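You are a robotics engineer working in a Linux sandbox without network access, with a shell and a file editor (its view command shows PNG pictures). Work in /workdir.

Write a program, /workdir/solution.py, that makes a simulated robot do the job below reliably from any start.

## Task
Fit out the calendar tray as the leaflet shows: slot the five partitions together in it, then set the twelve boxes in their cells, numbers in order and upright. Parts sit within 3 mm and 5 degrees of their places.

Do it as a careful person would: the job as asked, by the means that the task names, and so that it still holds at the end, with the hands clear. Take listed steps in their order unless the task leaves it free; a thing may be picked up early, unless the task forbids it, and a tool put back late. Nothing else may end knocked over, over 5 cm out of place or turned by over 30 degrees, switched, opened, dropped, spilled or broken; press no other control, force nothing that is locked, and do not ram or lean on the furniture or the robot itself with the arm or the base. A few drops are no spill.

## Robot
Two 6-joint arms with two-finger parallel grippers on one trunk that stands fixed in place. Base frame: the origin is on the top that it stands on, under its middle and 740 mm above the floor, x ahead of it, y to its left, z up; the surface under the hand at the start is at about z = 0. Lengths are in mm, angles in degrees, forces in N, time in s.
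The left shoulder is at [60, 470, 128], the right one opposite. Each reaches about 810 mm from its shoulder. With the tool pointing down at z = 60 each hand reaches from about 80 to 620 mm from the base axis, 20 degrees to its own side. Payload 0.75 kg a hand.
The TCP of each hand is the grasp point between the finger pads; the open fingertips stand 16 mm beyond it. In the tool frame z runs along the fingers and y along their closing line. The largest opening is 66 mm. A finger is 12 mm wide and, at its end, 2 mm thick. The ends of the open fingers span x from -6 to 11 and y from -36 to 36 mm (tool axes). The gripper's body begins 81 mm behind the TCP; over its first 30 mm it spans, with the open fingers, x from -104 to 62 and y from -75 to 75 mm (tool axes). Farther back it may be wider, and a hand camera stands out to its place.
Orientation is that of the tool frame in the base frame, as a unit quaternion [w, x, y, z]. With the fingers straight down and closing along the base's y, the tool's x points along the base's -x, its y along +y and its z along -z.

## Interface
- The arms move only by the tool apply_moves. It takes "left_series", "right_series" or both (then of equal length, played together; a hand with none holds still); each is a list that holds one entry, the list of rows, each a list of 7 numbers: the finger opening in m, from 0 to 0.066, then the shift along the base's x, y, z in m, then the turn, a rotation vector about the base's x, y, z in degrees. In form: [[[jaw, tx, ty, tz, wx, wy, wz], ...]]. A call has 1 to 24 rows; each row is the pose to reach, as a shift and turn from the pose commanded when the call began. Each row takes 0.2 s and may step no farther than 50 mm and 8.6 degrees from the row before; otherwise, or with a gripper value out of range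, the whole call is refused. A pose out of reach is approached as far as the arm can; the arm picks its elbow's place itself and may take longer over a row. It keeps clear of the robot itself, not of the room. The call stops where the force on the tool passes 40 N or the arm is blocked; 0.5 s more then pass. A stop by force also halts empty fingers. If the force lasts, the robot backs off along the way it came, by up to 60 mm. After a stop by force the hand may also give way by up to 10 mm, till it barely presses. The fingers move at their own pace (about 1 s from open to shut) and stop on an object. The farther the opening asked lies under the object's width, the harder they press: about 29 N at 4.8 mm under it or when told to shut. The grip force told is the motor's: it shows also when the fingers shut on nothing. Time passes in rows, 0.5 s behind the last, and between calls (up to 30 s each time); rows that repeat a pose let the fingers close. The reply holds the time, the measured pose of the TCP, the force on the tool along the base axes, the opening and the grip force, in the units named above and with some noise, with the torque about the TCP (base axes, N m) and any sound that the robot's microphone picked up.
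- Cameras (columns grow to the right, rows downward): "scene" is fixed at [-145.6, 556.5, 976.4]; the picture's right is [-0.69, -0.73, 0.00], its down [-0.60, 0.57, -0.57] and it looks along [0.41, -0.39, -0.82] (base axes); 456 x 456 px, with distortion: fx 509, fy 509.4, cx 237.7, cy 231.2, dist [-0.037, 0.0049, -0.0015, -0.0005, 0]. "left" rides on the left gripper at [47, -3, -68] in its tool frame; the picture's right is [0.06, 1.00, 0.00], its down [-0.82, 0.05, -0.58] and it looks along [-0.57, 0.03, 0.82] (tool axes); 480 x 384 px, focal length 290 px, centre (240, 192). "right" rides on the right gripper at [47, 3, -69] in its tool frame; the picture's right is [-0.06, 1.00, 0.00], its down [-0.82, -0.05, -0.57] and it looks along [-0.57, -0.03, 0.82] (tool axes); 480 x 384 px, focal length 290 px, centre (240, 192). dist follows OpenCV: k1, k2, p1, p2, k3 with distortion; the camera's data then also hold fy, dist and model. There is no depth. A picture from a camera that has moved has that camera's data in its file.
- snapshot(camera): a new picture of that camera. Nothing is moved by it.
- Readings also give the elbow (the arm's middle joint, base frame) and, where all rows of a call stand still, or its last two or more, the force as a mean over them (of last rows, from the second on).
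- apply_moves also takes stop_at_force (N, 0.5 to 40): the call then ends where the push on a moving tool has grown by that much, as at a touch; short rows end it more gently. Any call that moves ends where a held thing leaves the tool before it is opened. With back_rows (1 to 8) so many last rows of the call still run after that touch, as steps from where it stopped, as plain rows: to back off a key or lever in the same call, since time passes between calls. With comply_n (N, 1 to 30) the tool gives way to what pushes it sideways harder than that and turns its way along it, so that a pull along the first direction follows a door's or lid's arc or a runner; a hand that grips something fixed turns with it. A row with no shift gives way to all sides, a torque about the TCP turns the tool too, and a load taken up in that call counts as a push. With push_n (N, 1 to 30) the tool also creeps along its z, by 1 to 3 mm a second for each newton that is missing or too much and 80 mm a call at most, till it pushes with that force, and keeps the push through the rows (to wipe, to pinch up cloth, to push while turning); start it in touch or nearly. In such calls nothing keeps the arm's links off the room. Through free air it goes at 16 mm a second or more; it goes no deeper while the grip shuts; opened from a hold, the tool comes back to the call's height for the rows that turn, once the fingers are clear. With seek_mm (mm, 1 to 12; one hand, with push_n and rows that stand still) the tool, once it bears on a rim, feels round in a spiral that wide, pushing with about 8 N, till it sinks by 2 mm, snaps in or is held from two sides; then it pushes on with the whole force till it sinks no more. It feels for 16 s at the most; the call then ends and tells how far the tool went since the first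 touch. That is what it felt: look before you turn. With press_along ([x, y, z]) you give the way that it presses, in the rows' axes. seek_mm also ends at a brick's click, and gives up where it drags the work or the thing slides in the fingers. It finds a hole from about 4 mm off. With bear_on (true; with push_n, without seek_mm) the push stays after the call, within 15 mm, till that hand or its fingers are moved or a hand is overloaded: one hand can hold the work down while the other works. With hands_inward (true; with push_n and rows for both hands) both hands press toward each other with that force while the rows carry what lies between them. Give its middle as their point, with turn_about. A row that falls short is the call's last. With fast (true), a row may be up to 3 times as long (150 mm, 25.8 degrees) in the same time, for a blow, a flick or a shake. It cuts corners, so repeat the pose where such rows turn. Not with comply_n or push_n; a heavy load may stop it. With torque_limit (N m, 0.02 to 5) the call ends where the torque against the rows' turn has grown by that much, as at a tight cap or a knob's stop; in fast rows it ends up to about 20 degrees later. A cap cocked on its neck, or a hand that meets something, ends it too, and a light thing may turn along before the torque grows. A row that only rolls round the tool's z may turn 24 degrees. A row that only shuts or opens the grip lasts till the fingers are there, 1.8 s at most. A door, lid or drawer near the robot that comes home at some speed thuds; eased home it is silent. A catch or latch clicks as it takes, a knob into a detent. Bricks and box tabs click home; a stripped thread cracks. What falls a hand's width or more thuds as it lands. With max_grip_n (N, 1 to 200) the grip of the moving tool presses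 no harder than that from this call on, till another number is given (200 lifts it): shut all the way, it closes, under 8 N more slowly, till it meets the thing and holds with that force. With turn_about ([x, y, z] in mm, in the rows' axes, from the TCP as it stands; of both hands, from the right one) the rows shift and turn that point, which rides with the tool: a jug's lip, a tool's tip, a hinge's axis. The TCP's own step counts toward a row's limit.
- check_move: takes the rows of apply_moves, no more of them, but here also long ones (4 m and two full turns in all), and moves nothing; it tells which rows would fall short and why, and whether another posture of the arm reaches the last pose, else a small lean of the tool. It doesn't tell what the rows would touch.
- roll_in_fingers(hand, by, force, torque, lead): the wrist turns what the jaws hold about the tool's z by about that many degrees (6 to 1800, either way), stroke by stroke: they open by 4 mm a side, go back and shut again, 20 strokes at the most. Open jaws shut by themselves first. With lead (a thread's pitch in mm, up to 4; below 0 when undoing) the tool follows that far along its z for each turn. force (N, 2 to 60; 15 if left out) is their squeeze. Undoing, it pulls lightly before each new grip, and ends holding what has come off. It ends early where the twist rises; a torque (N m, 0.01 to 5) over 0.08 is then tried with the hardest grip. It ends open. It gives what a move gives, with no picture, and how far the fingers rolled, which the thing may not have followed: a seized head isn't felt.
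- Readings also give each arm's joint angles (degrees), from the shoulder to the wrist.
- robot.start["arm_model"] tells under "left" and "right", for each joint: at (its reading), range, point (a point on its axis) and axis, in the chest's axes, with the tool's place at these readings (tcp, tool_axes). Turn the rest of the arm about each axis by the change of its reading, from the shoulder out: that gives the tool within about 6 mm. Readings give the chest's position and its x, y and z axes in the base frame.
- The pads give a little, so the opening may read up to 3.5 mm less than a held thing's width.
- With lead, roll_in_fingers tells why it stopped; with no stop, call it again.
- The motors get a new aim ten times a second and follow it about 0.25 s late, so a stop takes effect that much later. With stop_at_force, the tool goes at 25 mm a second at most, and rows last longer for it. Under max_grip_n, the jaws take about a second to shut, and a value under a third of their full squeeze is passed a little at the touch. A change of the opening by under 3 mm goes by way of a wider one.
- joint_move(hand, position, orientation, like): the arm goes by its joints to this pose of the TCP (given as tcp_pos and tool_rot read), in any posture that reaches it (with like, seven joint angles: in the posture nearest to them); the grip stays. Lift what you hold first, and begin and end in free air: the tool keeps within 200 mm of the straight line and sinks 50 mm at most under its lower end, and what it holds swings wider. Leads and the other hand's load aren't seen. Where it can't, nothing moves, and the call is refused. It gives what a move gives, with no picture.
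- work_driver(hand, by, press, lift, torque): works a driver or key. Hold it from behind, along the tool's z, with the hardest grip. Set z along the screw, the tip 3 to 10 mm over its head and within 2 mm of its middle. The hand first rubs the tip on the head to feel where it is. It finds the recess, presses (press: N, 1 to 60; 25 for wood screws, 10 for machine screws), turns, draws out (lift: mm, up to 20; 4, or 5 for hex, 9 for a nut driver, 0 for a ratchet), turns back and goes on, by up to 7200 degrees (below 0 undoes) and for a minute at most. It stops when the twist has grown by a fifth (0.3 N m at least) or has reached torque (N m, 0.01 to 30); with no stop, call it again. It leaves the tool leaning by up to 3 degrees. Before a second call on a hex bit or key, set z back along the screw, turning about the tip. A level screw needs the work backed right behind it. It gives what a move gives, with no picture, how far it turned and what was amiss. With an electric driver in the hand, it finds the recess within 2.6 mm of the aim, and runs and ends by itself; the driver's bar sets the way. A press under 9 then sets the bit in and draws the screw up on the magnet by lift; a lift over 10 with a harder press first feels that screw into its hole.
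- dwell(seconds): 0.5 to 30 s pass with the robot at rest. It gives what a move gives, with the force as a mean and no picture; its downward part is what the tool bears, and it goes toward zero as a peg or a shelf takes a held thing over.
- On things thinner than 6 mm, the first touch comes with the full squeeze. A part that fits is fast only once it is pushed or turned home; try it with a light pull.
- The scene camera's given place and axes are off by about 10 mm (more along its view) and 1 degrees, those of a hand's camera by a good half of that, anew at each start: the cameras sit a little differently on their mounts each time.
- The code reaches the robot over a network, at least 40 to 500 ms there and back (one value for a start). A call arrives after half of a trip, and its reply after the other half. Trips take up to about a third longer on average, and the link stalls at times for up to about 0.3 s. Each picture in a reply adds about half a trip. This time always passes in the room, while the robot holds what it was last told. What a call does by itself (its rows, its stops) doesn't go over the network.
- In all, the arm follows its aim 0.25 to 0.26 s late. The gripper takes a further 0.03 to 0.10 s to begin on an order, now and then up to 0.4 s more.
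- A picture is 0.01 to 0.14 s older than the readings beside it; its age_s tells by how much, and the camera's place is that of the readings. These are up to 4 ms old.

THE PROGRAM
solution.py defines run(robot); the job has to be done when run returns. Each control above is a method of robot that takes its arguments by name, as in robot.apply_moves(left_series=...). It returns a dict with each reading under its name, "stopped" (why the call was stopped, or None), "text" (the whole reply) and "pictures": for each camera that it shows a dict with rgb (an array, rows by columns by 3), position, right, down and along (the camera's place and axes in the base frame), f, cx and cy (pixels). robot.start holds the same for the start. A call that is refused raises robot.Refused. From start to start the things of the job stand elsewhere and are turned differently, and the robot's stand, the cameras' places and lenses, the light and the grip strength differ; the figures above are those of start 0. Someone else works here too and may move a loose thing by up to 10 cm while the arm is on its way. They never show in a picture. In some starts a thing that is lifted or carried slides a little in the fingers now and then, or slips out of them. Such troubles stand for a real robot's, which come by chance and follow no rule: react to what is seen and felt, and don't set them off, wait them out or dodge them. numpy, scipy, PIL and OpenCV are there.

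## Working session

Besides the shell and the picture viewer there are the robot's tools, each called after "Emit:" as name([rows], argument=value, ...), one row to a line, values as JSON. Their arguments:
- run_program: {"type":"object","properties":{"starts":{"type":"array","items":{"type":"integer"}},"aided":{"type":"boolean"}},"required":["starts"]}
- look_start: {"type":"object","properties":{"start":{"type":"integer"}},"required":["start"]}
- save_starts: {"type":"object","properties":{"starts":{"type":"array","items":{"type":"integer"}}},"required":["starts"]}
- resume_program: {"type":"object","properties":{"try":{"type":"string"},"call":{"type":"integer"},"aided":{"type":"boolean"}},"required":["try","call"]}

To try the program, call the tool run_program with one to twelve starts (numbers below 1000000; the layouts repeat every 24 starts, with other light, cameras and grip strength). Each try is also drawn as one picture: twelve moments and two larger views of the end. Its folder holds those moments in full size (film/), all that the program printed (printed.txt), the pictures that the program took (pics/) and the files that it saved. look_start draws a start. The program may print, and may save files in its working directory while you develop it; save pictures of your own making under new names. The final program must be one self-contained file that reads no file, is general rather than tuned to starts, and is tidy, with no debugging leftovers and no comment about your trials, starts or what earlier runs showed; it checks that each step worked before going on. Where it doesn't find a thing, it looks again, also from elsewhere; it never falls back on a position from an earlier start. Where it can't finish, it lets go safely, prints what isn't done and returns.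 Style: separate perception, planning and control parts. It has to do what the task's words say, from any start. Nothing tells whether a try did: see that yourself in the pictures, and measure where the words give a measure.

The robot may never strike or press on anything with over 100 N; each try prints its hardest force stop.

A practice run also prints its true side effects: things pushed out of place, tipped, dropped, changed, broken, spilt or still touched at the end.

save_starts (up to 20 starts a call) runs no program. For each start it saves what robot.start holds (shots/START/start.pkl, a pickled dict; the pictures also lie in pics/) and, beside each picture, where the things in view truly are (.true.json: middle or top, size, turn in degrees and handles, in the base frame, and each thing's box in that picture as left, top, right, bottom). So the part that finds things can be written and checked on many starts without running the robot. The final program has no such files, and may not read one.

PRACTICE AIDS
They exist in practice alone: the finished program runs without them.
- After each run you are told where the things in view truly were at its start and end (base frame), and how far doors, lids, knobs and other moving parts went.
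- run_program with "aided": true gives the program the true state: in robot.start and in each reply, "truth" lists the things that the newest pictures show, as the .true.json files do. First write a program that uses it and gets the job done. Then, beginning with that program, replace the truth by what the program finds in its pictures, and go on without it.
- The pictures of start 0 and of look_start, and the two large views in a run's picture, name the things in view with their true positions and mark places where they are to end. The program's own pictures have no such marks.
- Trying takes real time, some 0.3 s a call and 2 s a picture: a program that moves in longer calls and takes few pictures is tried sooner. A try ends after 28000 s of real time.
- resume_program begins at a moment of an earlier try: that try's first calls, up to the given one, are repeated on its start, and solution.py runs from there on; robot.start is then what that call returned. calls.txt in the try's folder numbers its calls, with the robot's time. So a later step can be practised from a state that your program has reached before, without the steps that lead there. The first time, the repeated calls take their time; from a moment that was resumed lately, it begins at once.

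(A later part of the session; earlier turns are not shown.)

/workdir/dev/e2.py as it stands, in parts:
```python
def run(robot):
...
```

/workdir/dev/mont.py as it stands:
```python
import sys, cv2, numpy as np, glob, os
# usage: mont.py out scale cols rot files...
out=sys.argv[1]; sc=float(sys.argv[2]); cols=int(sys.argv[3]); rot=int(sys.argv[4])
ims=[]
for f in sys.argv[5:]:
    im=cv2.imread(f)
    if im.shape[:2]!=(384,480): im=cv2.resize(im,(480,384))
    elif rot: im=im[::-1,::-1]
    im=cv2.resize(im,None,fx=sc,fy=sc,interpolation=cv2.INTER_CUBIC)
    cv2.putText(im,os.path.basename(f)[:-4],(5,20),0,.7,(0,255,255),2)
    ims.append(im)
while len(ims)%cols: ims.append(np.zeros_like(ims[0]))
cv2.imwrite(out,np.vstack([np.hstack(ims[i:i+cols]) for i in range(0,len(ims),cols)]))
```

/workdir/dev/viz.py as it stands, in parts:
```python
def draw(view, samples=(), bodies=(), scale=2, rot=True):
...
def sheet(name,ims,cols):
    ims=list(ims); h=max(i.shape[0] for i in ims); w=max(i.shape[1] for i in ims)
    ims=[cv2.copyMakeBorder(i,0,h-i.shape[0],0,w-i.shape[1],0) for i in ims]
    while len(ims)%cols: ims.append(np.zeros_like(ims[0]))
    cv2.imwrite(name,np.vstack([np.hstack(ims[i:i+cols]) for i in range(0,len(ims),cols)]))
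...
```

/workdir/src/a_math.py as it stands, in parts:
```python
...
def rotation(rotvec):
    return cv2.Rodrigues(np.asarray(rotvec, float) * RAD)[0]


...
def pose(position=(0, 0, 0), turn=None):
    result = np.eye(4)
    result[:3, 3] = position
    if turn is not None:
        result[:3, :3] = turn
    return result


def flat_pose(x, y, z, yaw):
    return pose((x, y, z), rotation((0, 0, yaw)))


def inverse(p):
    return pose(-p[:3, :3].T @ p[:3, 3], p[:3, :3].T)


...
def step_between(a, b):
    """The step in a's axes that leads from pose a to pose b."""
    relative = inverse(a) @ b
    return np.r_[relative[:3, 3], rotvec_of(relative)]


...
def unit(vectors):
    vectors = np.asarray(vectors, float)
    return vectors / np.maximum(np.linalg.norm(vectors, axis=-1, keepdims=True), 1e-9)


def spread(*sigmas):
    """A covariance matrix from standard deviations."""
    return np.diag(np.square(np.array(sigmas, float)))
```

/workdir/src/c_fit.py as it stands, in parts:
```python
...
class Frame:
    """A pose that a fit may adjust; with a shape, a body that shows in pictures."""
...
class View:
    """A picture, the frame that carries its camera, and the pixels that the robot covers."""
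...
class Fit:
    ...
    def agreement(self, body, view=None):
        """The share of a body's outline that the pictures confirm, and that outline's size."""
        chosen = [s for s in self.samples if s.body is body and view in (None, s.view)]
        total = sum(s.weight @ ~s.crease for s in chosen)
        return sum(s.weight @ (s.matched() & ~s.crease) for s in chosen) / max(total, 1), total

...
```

View /workdir/view/a.png

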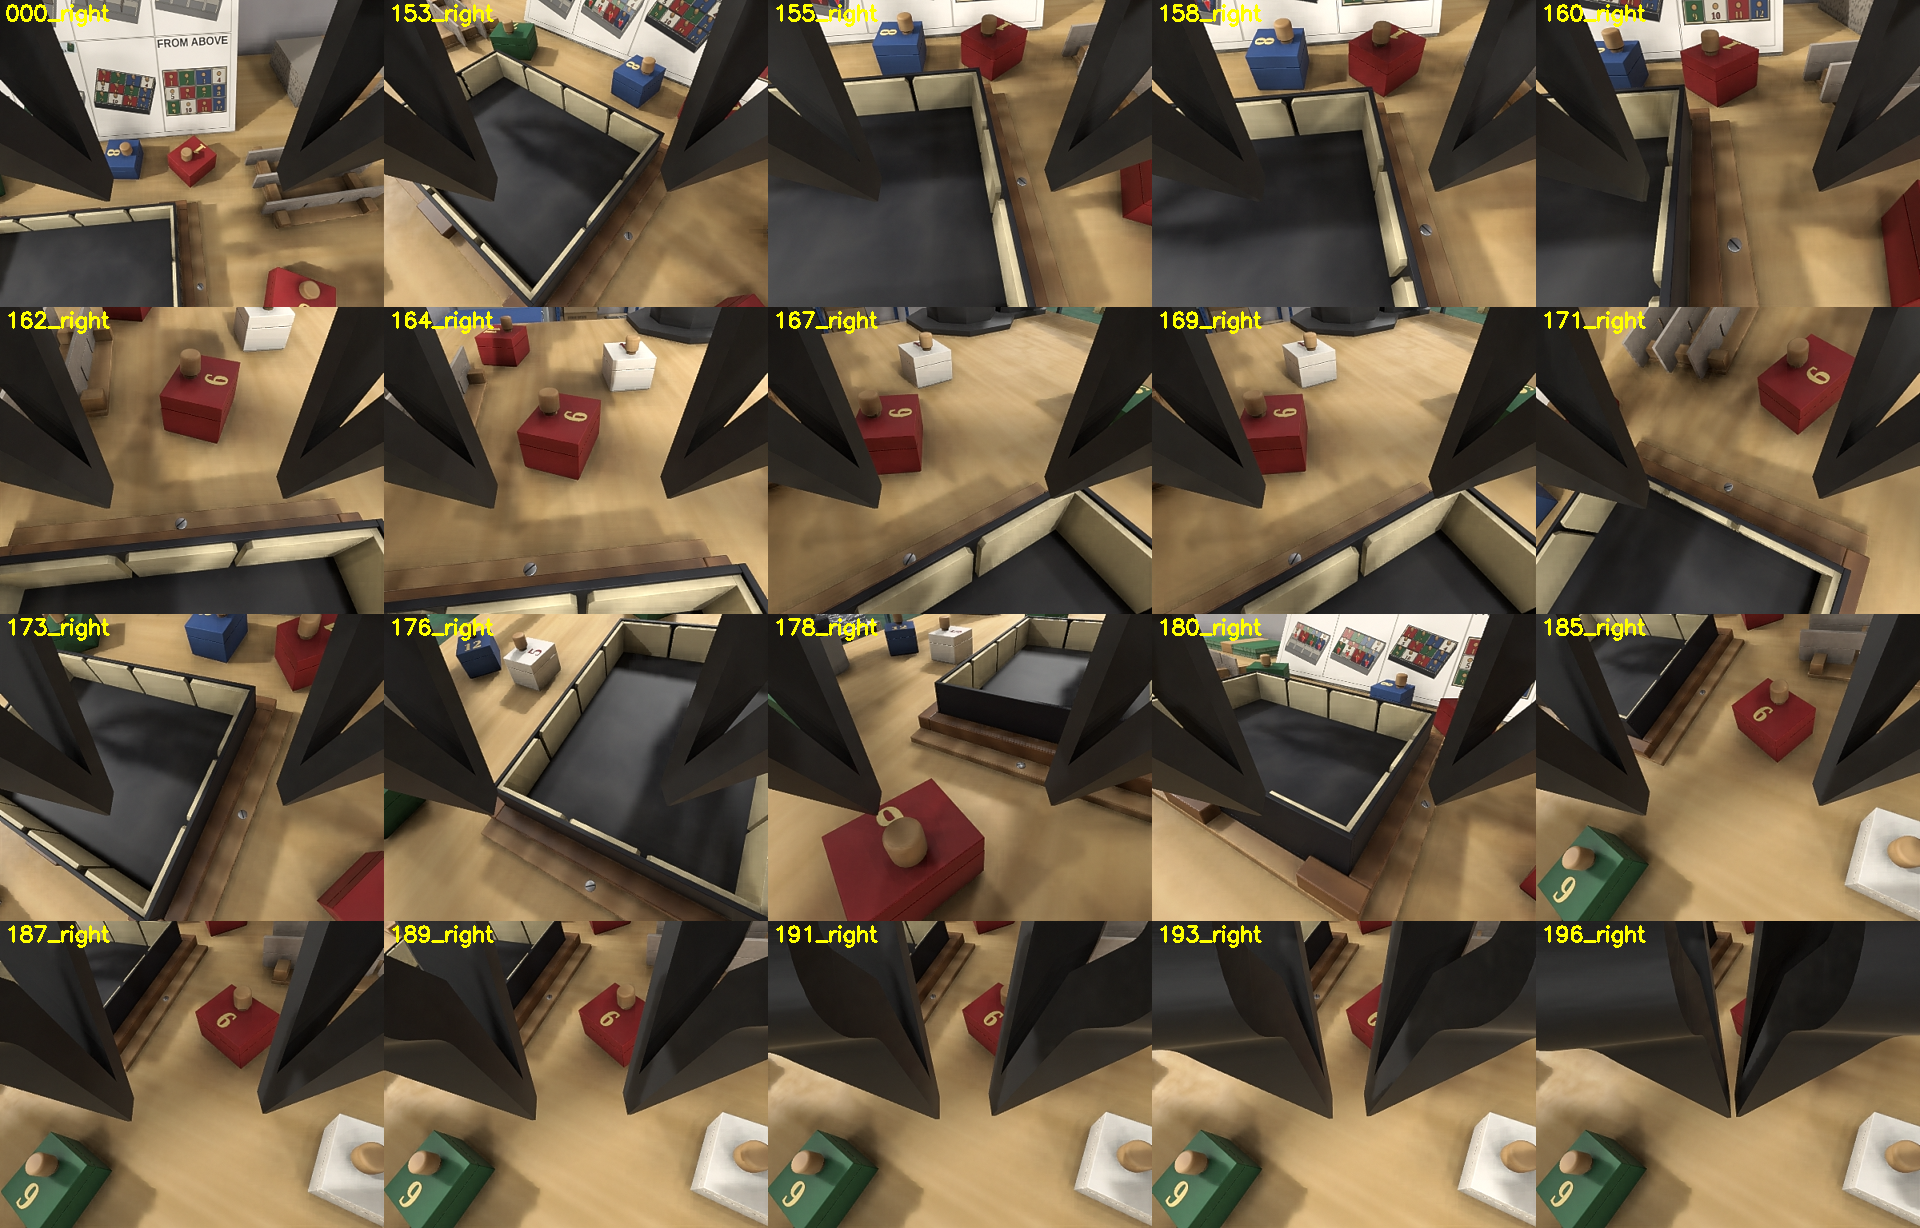

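```bash
cd /workdir; cat > dev/scatter.py <<'E'
import json,glob,cv2,numpy as np
im=np.full((800,1400,3),255,np.uint8)
P=lambda x,y:(int(700-y),int(740-x))
for k in (-1,1):
    cv2.circle(im,P(60,470*k),585,(200,200,200),1); cv2.circle(im,P(60,470*k),8,(0,0,0),-1)
for x in range(0,701,100): cv2.line(im,P(x,-700),P(x,700),(235,235,235)); cv2.putText(im,str(x),P(x,690),0,.4,(0,0,0))
for y in range(-600,601,100): cv2.line(im,P(0,y),P(700,y),(235,235,235)); cv2.putText(im,str(y),P(-30,y),0,.4,(0,0,0))
W='one two three four five six seven eight nine ten eleven twelve'.split()
truth={}
for s in range(24):
    T={}
    for f in glob.glob(f'shots/{s}/pics/*.true.json'):
        for t in json.load(open(f))['things']: T[(t['name'],*t['centre'])]=t
    truth[s]=list(T.values())
    for t in T.values():
        x,y,_=t['centre']
        if 'box' in t['name']:
            n=W.index(t['name'].split()[1])+1
            cv2.putText(im,str(n),P(x-4,y+6),0,.4,[(0,0,255),(0,140,255),(0,160,0),(255,0,0)][(n-1)%4],1)
        else:
            a=np.radians(t['yaw']);d=np.array([np.cos(a),np.sin(a)])*t['size'][0]/2
            cv2.line(im,P(x-d[0],y-d[1]),P(x+d[0],y+d[1]),(190,190,190),1)
json.dump(truth,open('dev/truth.json','w'))
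cv2.imwrite('view/a.png',im)
E
python3 dev/scatter.py; python3 dev/mont.py view/b.png 0.5 8 1 $(for s in $(seq 0 23); do echo shots/$s/pics/000_left.png shots/$s/pics/000_right.png; done)
```

```text
(no output)
```

View /workdir/view/a.png

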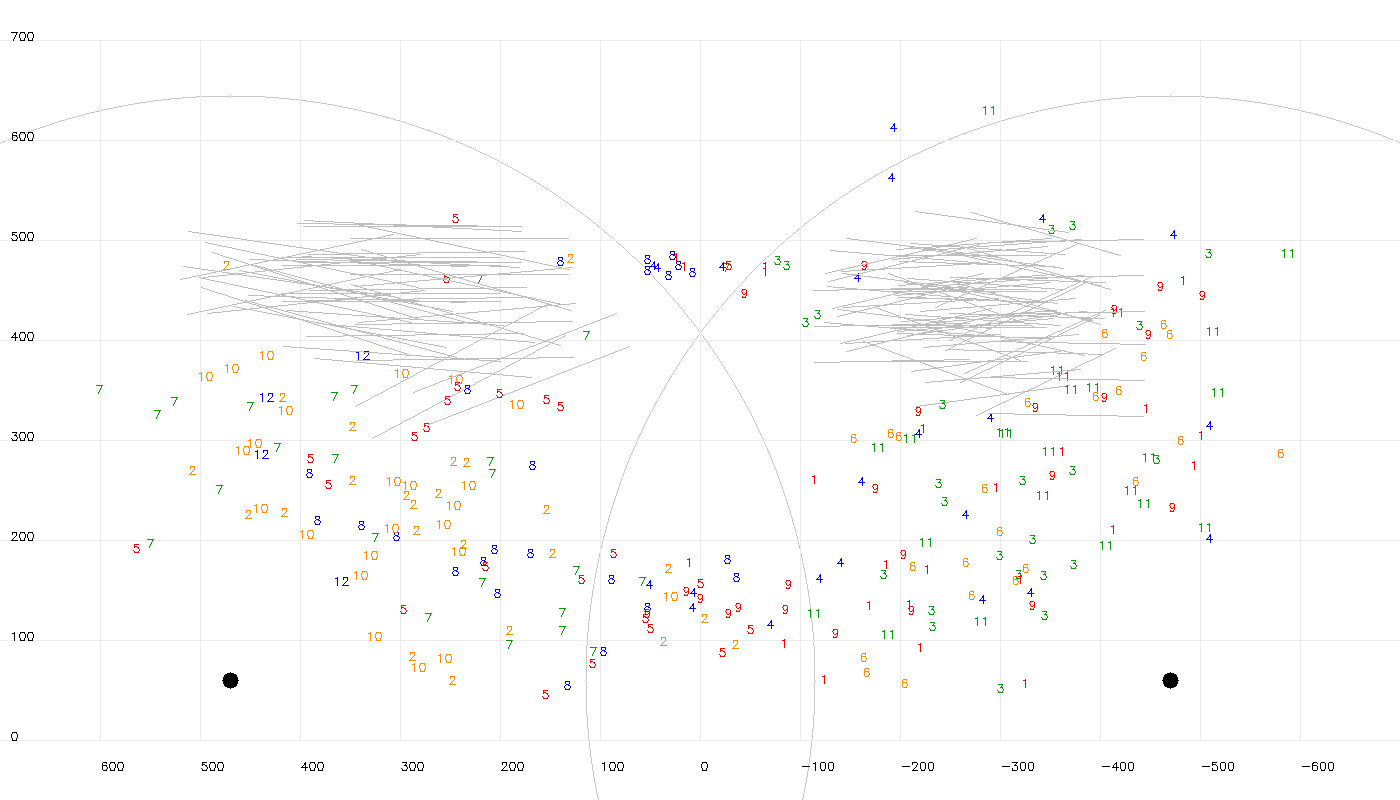

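View /workdir/view/b.png

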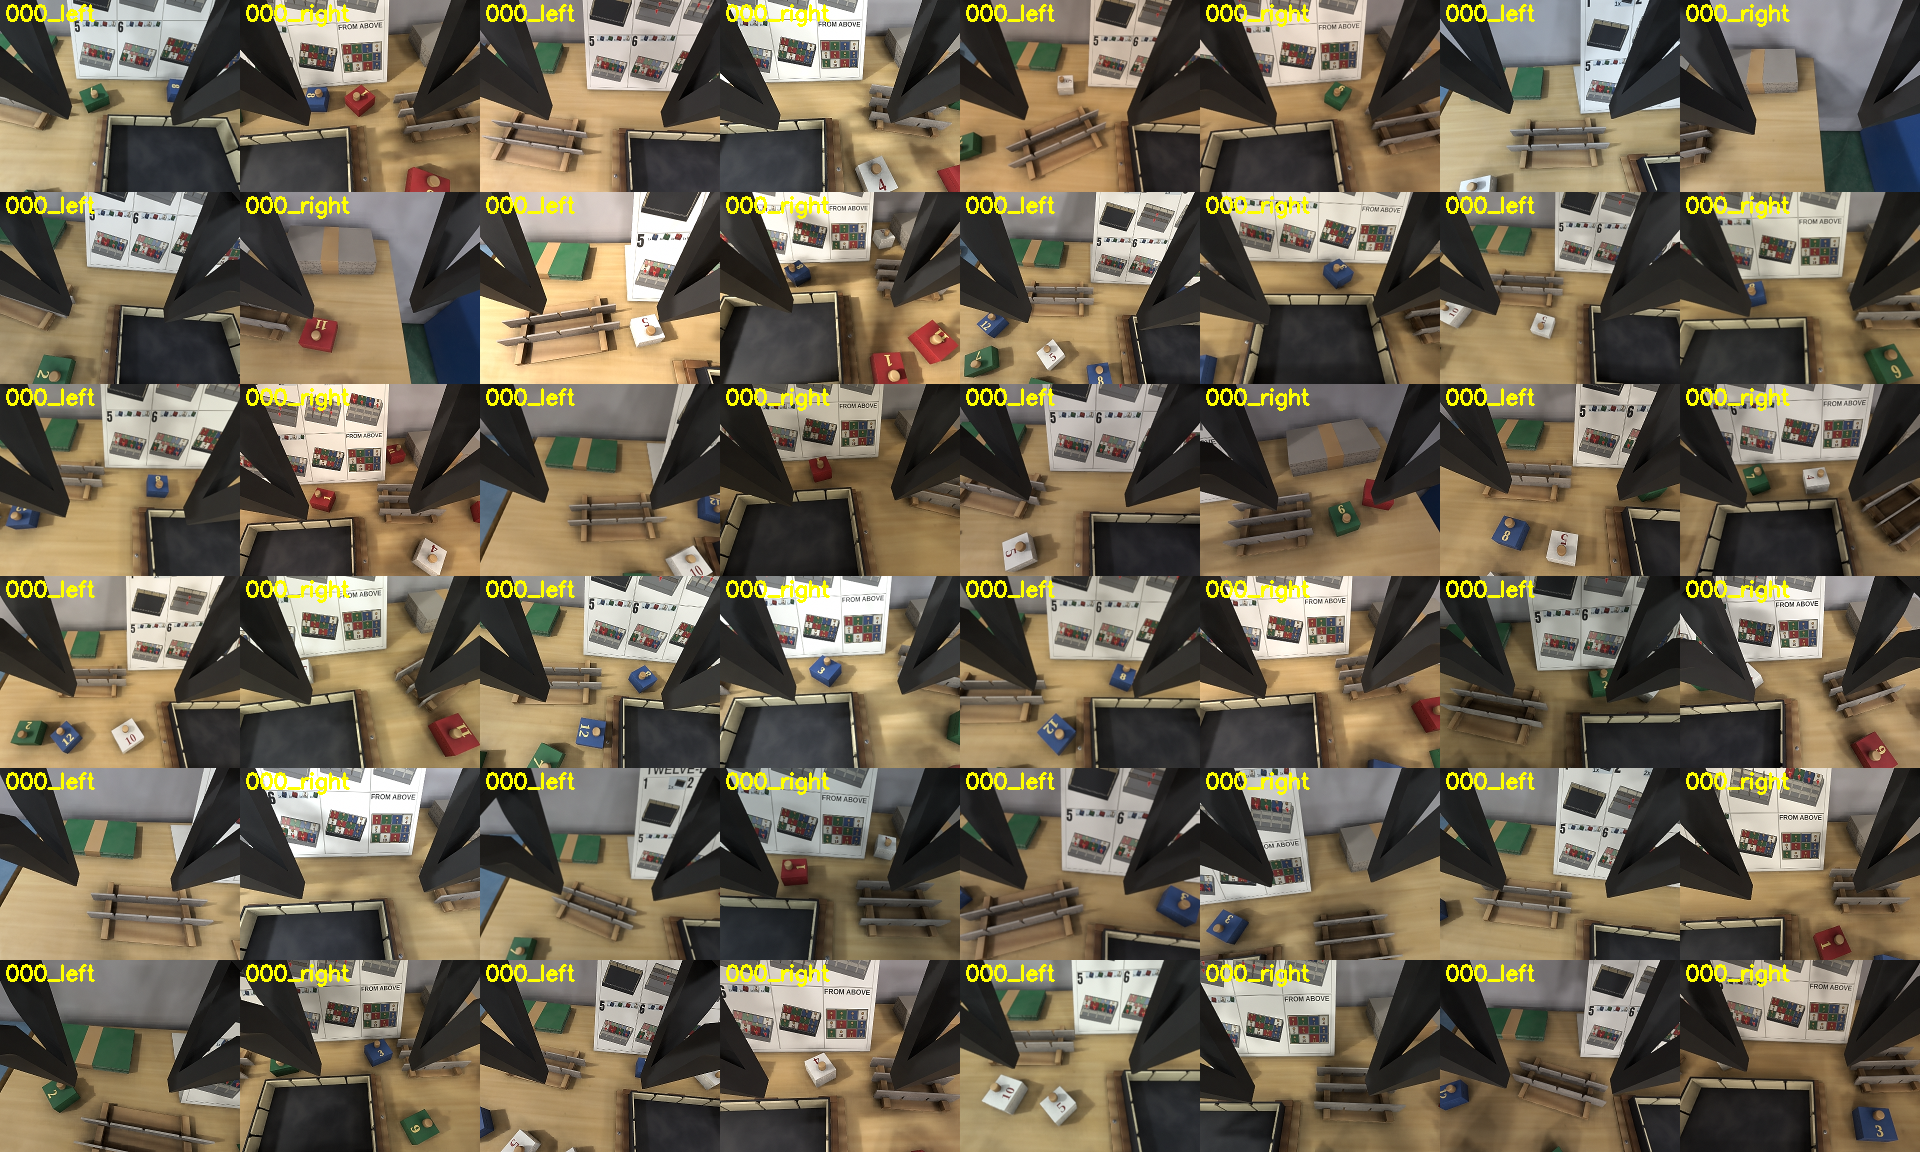

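```bash
cd /workdir; python3 - <<'E'
import pickle,numpy as np
np.set_printoptions(linewidth=200,suppress=True,precision=2)
for s in (0,3,7):
    st=pickle.load(open(f'shots/{s}/start.pkl','rb'))
    print(st['arm_model'] if s==0 else st['arm_model']['left']['point'][0], st['chest position'])
for s in range(24):
    st=pickle.load(open(f'shots/{s}/start.pkl','rb'))
    print(s,st['left_tcp_pos'],st['right_tcp_pos'],st['left_tool_rot'],st['arm_model']['left']['point'][0],st['chest position'])
E
cat runs/005_start0/calls.txt | head -5; cat dev/e2.py
```

```text
{'left': {'at': [50.66, 10.11, 0.0, 78.12, 0.01, 92.46, 50.52], 'range': [[-175.0, 175.0], [-104.0, 70.0], [0.0, 0.0], [2.0, 178.0], [-175.0, 175.0], [-105.0, 126.0], [-175.0, 175.0]], 'point': [[60.0, 470.0, -48.0], [60.0, 470.0, 0.0], [60.0, 470.0, 0.0], [130.6, 383.9, 284.9], [257.3, 229.3, 291.1], [320.7, 152.0, 294.1], [319.9, 153.0, 189.4]], 'axis': [[0.0, 0.0, -1.0], [0.7734, 0.634, 0.0], [0.0, 0.0, 0.0], [0.7734, 0.634, 0.0], [-0.6337, 0.773, -0.0308], [0.7734, 0.634, -0.0001], [0.0078, -0.0093, 0.9999]], 'slides': [False, False, False, False, False, False, False], 'tcp': [319.2, 153.9, 94.4], 'tool_axes': [[-1.0, 0.0016, 0.007], [0.0016, 1.0, 0.0093], [-0.007, 0.0093, -0.9999]]}, 'right': {'at': [54.71, 32.62, 0.0, 43.54, 0.07, 104.71, 54.58], 'range': [[-175.0, 175.0], [-104.0, 70.0], [0.0, 0.0], [2.0, 178.0], [-175.0, 175.0], [-105.0, 126.0], [-175.0, 175.0]], 'point': [[60.0, -470.0, -48.0], [60.0, -470.0, 0.0], [60.0, -470.0, 0.0], [182.4, -297.1, 220.6], [294.6, -138.6, 268.5], [350.7, -59.3, 292.4], [349.6, -60.5, 187.7]], 'axis': [[0.0, 0.0, 1.0], [-0.8162, 0.5777, 0.0], [0.0, 0.0, 0.0], [-0.8162, 0.5777, 0.0], [0.5609, 0.7925, 0.2393], [-0.8164, 0.5775, 0.0012], [-0.0097, -0.0117, -0.9999]], 'slides':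 [False, False, False, False, False, False, False], 'tcp': [348.8, -61.6, 92.7], 'tool_axes': [[-1.0, -0.0018, 0.009], [-0.0019, 0.9999, -0.0117], [-0.0089, -0.0117, -0.9999]]}} [-0.1, 0.0, 128.1]
[60.0, 470.0, -48.0] [-0.1, 0.1, 127.9]
[60.0, 470.0, -48.0] [-0.1, 0.0, 128.0]
0 [319.1, 154.1, 222.3] [348.8, -61.6, 220.9] [-0.003, 0.001, 1.0, 0.005] [60.0, 470.0, -48.0] [-0.1, 0.0, 128.1]
1 [336.5, 111.6, 266.5] [321.3, -149.1, 222.1] [-0.004, 0.0, 1.0, 0.005] [60.0, 470.0, -48.0] [0.0, 0.1, 127.9]
2 [305.8, 179.7, 271.2] [337.4, -107.0, 221.3] [-0.004, 0.0, 1.0, 0.005] [60.0, 470.0, -48.0] [-0.2, 0.2, 128.1]
3 [388.5, 335.7, 274.4] [396.6, -469.8, 269.7] [-0.005, 0.001, 1.0, 0.003] [60.0, 470.0, -48.0] [-0.1, 0.1, 127.9]
4 [325.3, 140.5, 222.1] [396.0, -469.7, 219.4] [-0.003, 0.001, 1.0, 0.004] [60.0, 470.0, -48.0] [0.1, 0.0, 127.7]
5 [407.2, 315.2, 222.8] [287.2, -40.8, 220.9] [-0.005, 0.0, 1.0, 0.003] [60.0, 470.0, -48.0] [0.1, 0.0, 128.0]
6 [289.6, 204.9, 307.9] [289.5, -11.2, 220.5] [-0.003, 0.0, 1.0, 0.003] [60.0, 470.0, -48.0] [-0.1, 0.1, 128.1]
7 [295.9, 194.6, 290.1] [343.1, -88.0, 221.6] [-0.004, 0.001, 1.0, 0.003] [60.0, 470.0, -48.0] [-0.1, 0.0, 128.0]
8 [334.2, 118.5, 253.6] [320.2, -152.0, 277.1] [-0.003, 0.0, 1.0, 0.004] [60.0, 470.0, -48.0] [-0.1, -0.1, 128.0]
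9 [375.8, 416.6, 280.9] [289.6, -10.9, 220.5] [-0.003, 0.0, 1.0, 0.002] [60.0, 470.0, -48.0] [0.0, 0.1, 127.9]
10 [351.1, 49.6, 220.7] [395.9, -470.4, 216.6] [-0.003, 0.0, 1.0, 0.005] [60.0, 470.0, -48.0] [0.0, -0.1, 128.1]
11 [328.7, 132.3, 221.8] [333.3, -119.8, 222.1] [-0.004, 0.0, 1.0, 0.006] [60.0, 470.0, -48.0] [0.1, 0.1, 127.9]
12 [301.6, 186.0, 301.0] [325.7, -139.2, 221.9] [-0.003, 0.001, 1.0, 0.004] [60.0, 470.0, -48.0] [-0.1, 0.0, 127.9]
13 [332.0, 125.2, 252.7] [329.9, -129.7, 222.1] [-0.004, 0.0, 1.0, 0.004] [60.0, 470.0, -48.0] [-0.0, -0.0, 128.0]
14 [337.1, 108.7, 221.1] [326.9, -136.6, 221.7] [-0.004, 0.001, 1.0, 0.006] [60.0, 470.0, -48.0] [0.0, -0.1, 127.9]
15 [367.6, 200.1, 223.3] [348.6, -64.0, 221.2] [-0.002, 0.0, 1.0, 0.003] [60.0, 470.0, -48.0] [0.0, 0.2, 128.1]
16 [415.8, 346.7, 222.8] [352.2, -39.1, 219.6] [-0.005, 0.001, 1.0, 0.002] [60.0, 470.0, -48.0] [-0.0, 0.1, 128.0]
17 [345.3, 349.6, 308.9] [348.9, -59.6, 221.1] [-0.004, 0.0, 1.0, 0.002] [60.0, 470.0, -48.0] [0.1, -0.0, 127.9]
18 [347.2, 69.6, 220.6] [379.0, -311.0, 276.1] [-0.003, 0.001, 1.0, 0.006] [60.0, 470.0, -48.0] [0.1, 0.0, 127.9]
19 [319.8, 153.1, 277.2] [315.5, -161.7, 243.7] [-0.004, 0.0, 1.0, 0.003] [60.0, 470.0, -48.0] [-0.1, -0.0, 128.1]
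20 [430.9, 336.0, 222.3] [281.4, -69.9, 248.4] [-0.004, 0.0, 1.0, 0.003] [60.0, 470.0, -48.0] [-0.1, 0.0, 128.1]
21 [333.9, 253.0, 269.8] [352.1, -41.4, 221.0] [-0.003, 0.0, 1.0, 0.003] [60.0, 470.0, -48.0] [0.0, 0.1, 128.1]
22 [320.5, 152.0, 222.0] [358.9, -214.8, 222.1] [-0.003, 0.001, 1.0, 0.005] [60.0, 470.0, -48.0] [0.1, -0.2, 128.0]
23 [340.0, 244.0, 269.3] [338.6, -104.2, 221.5] [-0.004, 0.0, 1.0, 0.003] [60.0, 470.0, -48.0] [-0.2, 0.0, 128.0]
1 1.7 s apply_moves
2 4.3 s apply_moves
3 6.1 s dwell
4 8.0 s dwell
5 9.7 s dwell
def run(robot):
    d=Dev(robot); rng=np.random.default_rng(1)
    d.goto('left',(300,300,220),down())
    d.goto('right',(300,-40,130),down(45,0),hold=3)
    for i in range(3): d.rec('dwell',robot.dwell(seconds=1.0))
    for ax in range(3):
        for sg in (1,-1):
            for k in range(10):
                v=np.zeros(3);v[ax]=2*sg
                d.rel('right',v,tag='step',hold=1)
    for i in range(50):
        c=np.array([300,-40,130])+rng.uniform(-15,15,3)
        d.goto('right',c,Rot.from_rotvec(rng.uniform(-2,2,3),degrees=True).as_matrix()@down(45),tag='rand',hold=int(rng.integers(0,3)),step=float(rng.choice([5,10,40])))
        if i%5==0: d.rec('dwell',robot.dwell(seconds=1.0))
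    for p,y,pi in [((300,-40,130),45,0),((300,-20,80),0,0),((340,-20,70),0,0),((340,-60,65),0,10),((320,-60,65),-90,0),((300,-70,65),-90,10),((300,-40,65),-135,10),((280,-40,65),-150,0),((280,-40,100),-90,-25),((300,-40,100),0,-25),((300,-20,100),90,-15),((300,-120,70),90,0),((230,-20,70),0,10)]:
        d.goto('right',p,down(y,pi),hold=3); d.snap('right')
    d.goto('right',(200,-150,150),down(0,0),hold=3)
    d.goto('right',(190,-170,100),down(0,-20),hold=3)
    for j in (66,50,35,20,13,3,0):
        d.rel('right',(0,0,0),jaw=j,hold=4); d.snap('right',f'jaw{j}'); print(d.last['right_opening'])
    d.rel('right',(0,0,0),jaw=66,hold=4)
    d.goto('right',(226,-267,100),down(0,0),hold=3); d.snap('right')
    d.goto('right',(226,-267,70),down(0,0),hold=3); d.snap('right')
    d.goto('right',(226,-267,70),down(60,0),hold=3); d.snap('right')
    d.goto('right',(226,-290,70),down(90,20),hold=3); d.snap('right')
    d.goto('right',(302,-155,90),down(60,-20),hold=3); d.snap('right')
    d.goto('right',(302,-155,70),down(0,0),hold=3); d.snap('right')
    d.save()
```

```bash
cd /workdir; cat > src/b_models.py <<'E'


# =====================================================================================
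# The kit as the leaflet shows it, and the hand, as sets of convex solids
# =====================================================================================

MATERIALS = {"wood": (185, 150, 100), "black": (42, 42, 46), "cream": (195, 186, 148),
             "grey": (140, 136, 132), "red": (135, 30, 40), "green": (35, 95, 58),
             "blue": (38, 66, 125), "white": (215, 211, 205), "unknown": (128, 128, 128)}
WOOD, BLACK, CREAM, GREY, RED, GREEN, BLUE, WHITE, UNKNOWN = range(len(MATERIALS))

# The tray's frame lies on the table under its middle: x along the rows, y toward the first row.
FLOOR = 9.0
CARD, CARD_HEIGHT = 3.0, 32.0
RIM = FLOOR + CARD_HEIGHT + 1.6
INSIDE = np.array([213.0, 150.0])
SLOT, LEAD_IN = 3.9, (1.9, 3.0)
LONG_GROOVES, SHORT_GROOVES = (23.5, -23.5), (-59.0, 0.0, 59.0)
COLUMNS = ((-83.5, 44), (-29.5, 54), (29.5, 54), (83.5, 44))
ROWS = ((50, 48), (0, 42), (-50, 48))
BOX_COLOURS = (RED, GREEN, BLUE, WHITE, WHITE, RED, GREEN, BLUE, GREEN, WHITE, RED, BLUE)
BOX_HEIGHT, KNOB_TOP, KNOB_RADIUS, KNOB_AT = 33.2, 51.0, 7.0, 9.0
RACK_FLOOR, RACK_PITCH = 5.0, 36.0

FINGERTIP = np.array([3.6, 0.0, 16.0])
WIDEST = 66.0

Solid = namedtuple("Solid", "corners edges normals offsets material")
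Kind = namedtuple("Kind", "name size colour shape")


def loft(lower, upper, material):
    """The convex solid between two parallel rings of corners."""
    rings = np.array([lower, upper], float)
    following = np.roll(rings, -1, axis=1)
    edges = np.concatenate([np.stack([rings, following], 2).reshape(-1, 2, 3), rings.transpose(1, 0, 2)])
    sides = following[0] - rings[0]
    cap = np.cross(sides[0], sides[1])
    normals = unit(np.vstack([np.cross(sides, rings[1] - rings[0]), cap, cap]))
    anchors = np.vstack([rings[0], rings[:, 0]])
    normals *= np.sign(np.sum(normals * (anchors - rings.mean((0, 1))), 1))[:, None]
    return Solid(rings.reshape(-1, 3), edges, normals, np.sum(normals * anchors, 1), material)


def prism(outline, extent, axes, material):
    """A convex outline in the first two of `axes`, drawn out along the third."""
    rings = np.zeros((2, len(outline), 3))
    rings[:, :, axes[:2]] = outline
    rings[:, :, axes[2]] = np.reshape(extent, (2, 1))
    return loft(*rings, material)


def rectangle(xs, ys, z):
    return [(xs[0], ys[0], z), (xs[1], ys[0], z), (xs[1], ys[1], z), (xs[0], ys[1], z)]


def block(xs, ys, zs, material):
    return loft(rectangle(xs, ys, zs[0]), rectangle(xs, ys, zs[1]), material)


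def teeth(length, slots, root, tip):
    """Outlines of the pieces between slots that open, with a lead-in, at the height `tip`."""
    ends = [-length / 2, *(slot + side * SLOT / 2 for slot in sorted(slots) for side in (-1, 1)), length / 2]
    knee = tip - math.copysign(LEAD_IN[1], tip - root)
    for i in range(0, len(ends), 2):
        a, b = ends[i:i + 2]
        left = [(a + LEAD_IN[0], tip), (a, knee)] if i else [(a, tip)]
        right = [(b, knee), (b - LEAD_IN[0], tip)] if i + 2 < len(ends) else [(b, tip)]
        yield [(a, root), (b, root), *right, *left]


def tray_shape():
    (a, b), top = INSIDE / 2, FLOOR + CARD_HEIGHT
    (liner_a, liner_b), (wall_a, wall_b), (nest_a, nest_b) = (INSIDE / 2 + k * CARD for k in (1, 2, 6))
    solids = [block((-liner_a, liner_a), (-liner_b, liner_b), (0, FLOOR), BLACK)]
    for k in (-1, 1):
        solids += [block((-wall_a, wall_a), (k * liner_b, k * wall_b), (0, RIM), BLACK),
                   block((k * liner_a, k * wall_a), (-liner_b, liner_b), (0, RIM), BLACK),
                   block((-nest_a, nest_a), (k * wall_b, k * nest_b), (0, 17), UNKNOWN),
                   block((k * wall_a, k * nest_a), (-wall_b, wall_b), (0, 17), UNKNOWN)]
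        solids += [prism(tooth, (k * b, k * liner_b), [0, 2, 1], CREAM)
                   for tooth in teeth(2 * liner_a, SHORT_GROOVES, FLOOR, top)]
        solids += [prism(tooth, (k * a, k * liner_a), [1, 2, 0], CREAM)
                   for tooth in teeth(2 * b, LONG_GROOVES, FLOOR, top)]
    return solids


def partition_kind(name, span, slots, slots_up):
    """A partition's frame lies under the middle of its lower edge, x along it."""
    length, faces = span + 2 * CARD - 1, (-CARD / 2, CARD / 2)
    spine, tip = (0, CARD_HEIGHT) if slots_up else (CARD_HEIGHT, 0)
    shape = [block((-length / 2, length / 2), faces, (spine, CARD_HEIGHT / 2), GREY)]
    shape += [prism(tooth, faces, [0, 2, 1], GREY) for tooth in teeth(length, slots, CARD_HEIGHT / 2, tip)]
    return Kind(name, np.array([length, CARD, CARD_HEIGHT]), GREY, shape)


def box_kind(index):
    """A box's frame lies under its middle, y toward the top of its number, where the knob is."""
    width, depth, colour = COLUMNS[index % 4][1], ROWS[index // 4][1], BOX_COLOURS[index]
    angles = np.arange(16) * math.pi / 8
    knob = np.c_[np.cos(angles), np.sin(angles)] * KNOB_RADIUS + (0, KNOB_AT)
    shape = [block((-width / 2, width / 2), (-depth / 2, depth / 2), (0, BOX_HEIGHT), colour),
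             prism(knob, (BOX_HEIGHT + 4, KNOB_TOP - 2), [0, 1, 2], WOOD)]
    return Kind(f"box {index + 1}", np.array([width, depth, BOX_HEIGHT]), colour, shape)


def finger_shape(opening):
    """The two fingers in the tool's frame."""
    return [loft(rectangle((-1.4, 8.6), side * (opening / 2 + np.array([0, 1.8])), FINGERTIP[2]),
                 rectangle((-24.7, 21.8), side * (opening / 2 + np.array([6.35, 30.45])), -50), BLACK)
            for side in (-1, 1)]


def finger_mounts(opening):
    """What carries the fingers, as far as the hand's own camera sees it."""
    return [loft(rectangle((-20, 19.5), side * (opening / 2 + np.array([5, 30])), -40),
                 rectangle((-25, 22), side * (opening / 2 + np.array([5, 60])), -52), UNKNOWN)
            for side in (-1, 1)]


TRAY = tray_shape()
LONG = partition_kind("long partition", INSIDE[0], SHORT_GROOVES, slots_up=True)
SHORT = partition_kind("short partition", INSIDE[1], LONG_GROOVES, slots_up=False)
BOXES = [box_kind(index) for index in range(12)]

# What goes where in the tray's frame, in the leaflet's order.
Seat = namedtuple("Seat", "kind pose")
SEATS = ([Seat(LONG, flat_pose(0, y, FLOOR, 0)) for y in LONG_GROOVES]
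         + [Seat(SHORT, flat_pose(x, 0, FLOOR, 90)) for x in SHORT_GROOVES]
         + [Seat(kind, flat_pose(COLUMNS[i % 4][0], ROWS[i // 4][0], FLOOR, 0)) for i, kind in enumerate(BOXES)])
E
cat > src/e_kinematics.py <<'E'


# =====================================================================================
# Planning: the arms' kinematics
# =====================================================================================

DOWN = np.diag([-1.0, 1.0, -1.0])
MOVING_JOINTS = [0, 1, 3, 4, 5, 6]


def hand_pose(x, y, z, yaw, lean=0.0):
    """The fingers point down, or by `lean` toward where the camera looks; it looks toward `yaw`."""
    return pose((x, y, z), rotation((0, 0, yaw)) @ rotation((0, -lean, 0)) @ DOWN)


class Kinematics:
    """Closed forms for one arm, with the elbow up. The left arm mirrors the right one."""

    def __init__(self, model, chest):
        points, tcp = np.array(model["point"]), np.array(model["tcp"])
        upper = points[3] - points[1]
        self.shoulder = points[1] + np.round(chest)
        self.lengths = [np.linalg.norm(v) for v in (upper, points[5] - points[3], tcp - points[5])]
        self.crank = math.degrees(math.atan2(math.hypot(*upper[:2]), upper[2])) - model["at"][1]
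        self.mirror = np.diag([1.0, round(model["axis"][0][2]), 1.0])
        self.limits = np.array(model["range"], float)[MOVING_JOINTS]
        self.limits[2, 0] = 20

    def joint_places(self, joints):
        """Shoulder, elbow and wrist."""
        swing, upper, fore = RAD * np.array([joints[0], joints[1] + self.crank, joints[1] + joints[2]])
        radial = self.mirror @ (math.cos(swing), math.sin(swing), 0)
        links = [length * (radial * math.sin(angle) + (0, 0, math.cos(angle)))
                 for length, angle in zip(self.lengths, (upper, fore))]
        return np.cumsum([self.shoulder, *links], axis=0)

    def forward(self, joints):
        turn = rotation((0, 0, joints[0])) @ rotation((0, joints[1] + joints[2], 0)) @ rotation((0, 0, joints[3]))
        turn = self.mirror @ turn @ rotation((0, joints[4], 0)) @ rotation((0, 0, joints[5])) @ self.mirror
        return pose(self.joint_places(joints)[2] + self.lengths[2] * turn[:, 2], turn)

    def solve(self, hands):
        """The joint angles for one pose of the tool or for many; NaN where it is too far."""
        upper, fore, tool = self.lengths
        wrist = (hands[..., :3, 3] - tool * hands[..., :3, 2] - self.shoulder) @ self.mirror
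        turn = self.mirror @ hands[..., :3, :3] @ self.mirror
        x, y, z = np.moveaxis(wrist, -1, 0)
        span, swing, slope = np.linalg.norm(wrist, axis=-1), np.arctan2(y, x), np.arctan2(np.hypot(x, y), z)
        with np.errstate(invalid="ignore"):
            raised = slope - np.arccos((upper ** 2 + span ** 2 - fore ** 2) / (2 * upper * span))
            pitch = slope + np.arccos((fore ** 2 + span ** 2 - upper ** 2) / (2 * fore * span))
        c, s, cp, sp = np.cos(swing), np.sin(swing), np.cos(pitch), np.sin(pitch)
        forearm = np.stack([c * cp, s * cp, -sp, -s, c, 0 * c, c * sp, s * sp, cp], -1)
        rest = forearm.reshape(turn.shape) @ turn
        shoulder = raised - self.crank * RAD
        return np.stack([swing, shoulder, pitch - shoulder, np.arctan2(rest[..., 1, 2], rest[..., 0, 2]),
                         np.arccos(rest[..., 2, 2].clip(-1, 1)),
                         np.arctan2(rest[..., 2, 1], -rest[..., 2, 0])], -1) / RAD

    def slack(self, hands):
        """How many degrees the joints stay within their ranges; negative where a pose is out of reach."""
        joints = self.solve(hands)
        room = np.minimum(joints - self.limits[:, 0], self.limits[:, 1] - joints)
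        room[..., 4] = np.minimum(room[..., 4], joints[..., 4] - 10)
        return np.nan_to_num(room.min(-1), nan=-99)

    def jacobian(self, joints):
        """The tool's step in its own axes for one degree of each joint."""
        here = self.forward(joints)
        return np.array([step_between(here, self.forward(joints + 0.01 * e)) for e in np.eye(6)]).T / 0.01
E
cat > dev/lib.py <<'E'
import pickle,time,glob,json,sys,os
os.chdir('/workdir')
for f in sorted(glob.glob('src/*.py'))+['dev/viz.py']: exec(compile(open(f).read(),f,'exec'))
np.set_printoptions(linewidth=200,suppress=True,precision=2)
def tcp(r,h):
    q=r[h+'_tool_rot']; return pose(r[h+'_tcp_pos'],Rotation.from_quat([*q[1:],q[0]]).as_matrix())
def campose(p): 
    return pose(p['position'],Rotation.from_matrix(np.array([p['right'],p['down'],p['along']]).T).as_matrix())
def old_views(run):
    L=pickle.load(open(f'runs/{run}/log.pkl','rb')); out=[]
    for e in L:
        r=e[1]
        if 'left_tcp_pos' in r: last=r
        for c,p in r.get('pictures',{}).items():
            if c=='scene': continue
            H=tcp(last,c); v=View(p,Frame(H),inverse(H)@campose(p)); v.read=H; v.hand=c; v.q=np.array(last[c+'_joint angles'])[MOVING_JOINTS]; v.opening=last[c+'_opening']; v.reading=last
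            out.append(v)
    return out
TRUTH={int(k):v for k,v in json.load(open('dev/truth.json')).items()}
E
cat > dev/t8.py <<'E'
exec(open('/workdir/dev/lib.py').read())
st=pickle.load(open('shots/0/start.pkl','rb'))
K={h:Kinematics(st['arm_model'][h],st['chest position']) for h in ('left','right')}
V=old_views('004_start0')+old_views('005_start0')
for v in V[::3]:
    k=K[v.hand]
    print(v.hand,step_between(v.read,k.forward(v.q)),k.solve(v.read)-v.q,k.slack(v.read))
print(K['left'].lengths,K['left'].crank,K['right'].lengths,K['right'].crank)
V=old_views('005_start0')
ims=[]
for v in V[15:21]:
    b=Frame(v.carrier.pose,finger_shape(v.opening)); m=Frame(v.carrier.pose,finger_mounts(v.opening))
    f=Fit([(v,b,[b])],[Prior(b,v.carrier.pose,spread(4,4,6,.3,.3,.3))]).run(30)
    print(v.opening,step_between(v.carrier.pose,b.pose),f.agreement(b))
    m.pose=b.pose
    v.rgb=(255*(v.rgb/255.)**.6).astype(np.uint8)
    ims.append(draw(v,bodies=[b,m],scale=1.3))
sheet('view/a.png',ims,3)
E
python3 dev/t8.py
```

```text
right [ 0.01  0.05 -0.15 -0.09  0.08 -0.01] [ 0.04  0.    0.02 -0.12 -0.    0.02] 21.300871588866627
right [ 0.29  0.46  0.11  0.02  0.08 -0.04] [-0.04 -0.1   0.16 -0.04 -0.12  0.03] 35.75562128894346
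right [ 0.08 -0.12  0.36  0.07  0.08  0.01] [ 0.02 -0.07  0.07 -0.03 -0.09  0.02] 38.87271757086721
right [-0.17 -0.21  0.48  0.12  0.06 -0.13] [ 0.03 -0.09  0.06 -0.01 -0.1   0.16] 35.78760870889706
right [ 0.26  0.24 -0.35 -0.07  0.04 -0.02] [-0.01  0.03  0.03 -0.08 -0.05  0.03] 50.24574300432404
left [-0.11 -0.05  0.2   0.02  0.03  0.05] [ 0.01 -0.05  0.01 -0.03  0.01  0.08] 55.78954528710314
right [ 0.01  0.05 -0.15 -0.09  0.08 -0.01] [ 0.04  0.    0.02 -0.12 -0.    0.02] 21.300871588866627
right [ 0.43 -0.13  0.31  0.11  0.04  0.04] [-0.04 -0.03 -0.01  0.02 -0.07 -0.09] 37.33006436537952
right [ 0.51 -0.16  0.09  0.04  0.07 -0.15] [-0.02 -0.05  0.06 -0.07  0.03  0.15] 26.545904708641018
right [ 0.54 -0.27 -0.05  0.02  0.15 -0.07] [-0.02  0.    0.   -0.04  0.14  0.06] -0.15549444511444221
right [-0.11 -0.2  -0.55  0.1  -0.04 -0.01] [-0.    0.02  0.07  0.01  0.02  0.  ] 27.880847967120786
right [ 0.35 -0.05  0.73 -0.03  0.12 -0.05] [ 0.   -0.06 -0.09 -0.08  0.03  0.12] 57.62947176882311
right [ 0.11 -0.21  0.12 -0.1   0.14  0.01] [ 0.11 -0.05  0.01 -0.14 -0.09  0.17] 57.707243199312856
right [ 0.06 -0.02  0.54 -0.01  0.04 -0.04] [-0.01 -0.05 -0.05 -0.03  0.07  0.06] 57.86640319795475
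right [ 0.02  0.07 -0.1  -0.02  0.04 -0.05] [-0.02  0.    0.02  0.04 -0.06  0.01] 42.57723508129132
right [ 0.23  0.14  0.24  0.07  0.08 -0.05] [-0.06 -0.05  0.02  0.08 -0.06 -0.06] 41.93576738305186
[np.float64(305.88491299833663), np.float64(300.00043333302034), np.float64(199.7146714690736)] 11.236509936677042 [np.float64(305.8439634846501), np.float64(300.0482794484914), np.float64(199.72228218203395)] 11.219504801726323
66.0 [ 1.28 -1.97 -2.55 -0.3   0.04 -0.05] (np.float64(0.8578684254636249), np.float64(196.34282268376415))
50.0 [ 1.2  -1.58 -3.02 -0.21 -0.1  -0.03] (np.float64(0.7906412592274438), np.float64(208.25828217015516))
35.1 [ 0.96 -1.76 -2.71 -0.28 -0.18 -0.1 ] (np.float64(0.787745109315757), np.float64(215.09757563169273))
20.1 [ 0.84 -1.67 -2.62 -0.38 -0.08 -0.12] (np.float64(0.882705758226389), np.float64(222.36126314590012))
13.0 [ 1.23 -1.67 -3.61 -0.29 -0.07 -0.16] (np.float64(0.8738576068062842), np.float64(225.7153208763902))
1.7 [-2.95 -2.18  6.69 -0.13 -0.12  0.15] (np.float64(0.6516705712558734), np.float64(270.3180617255157))
```

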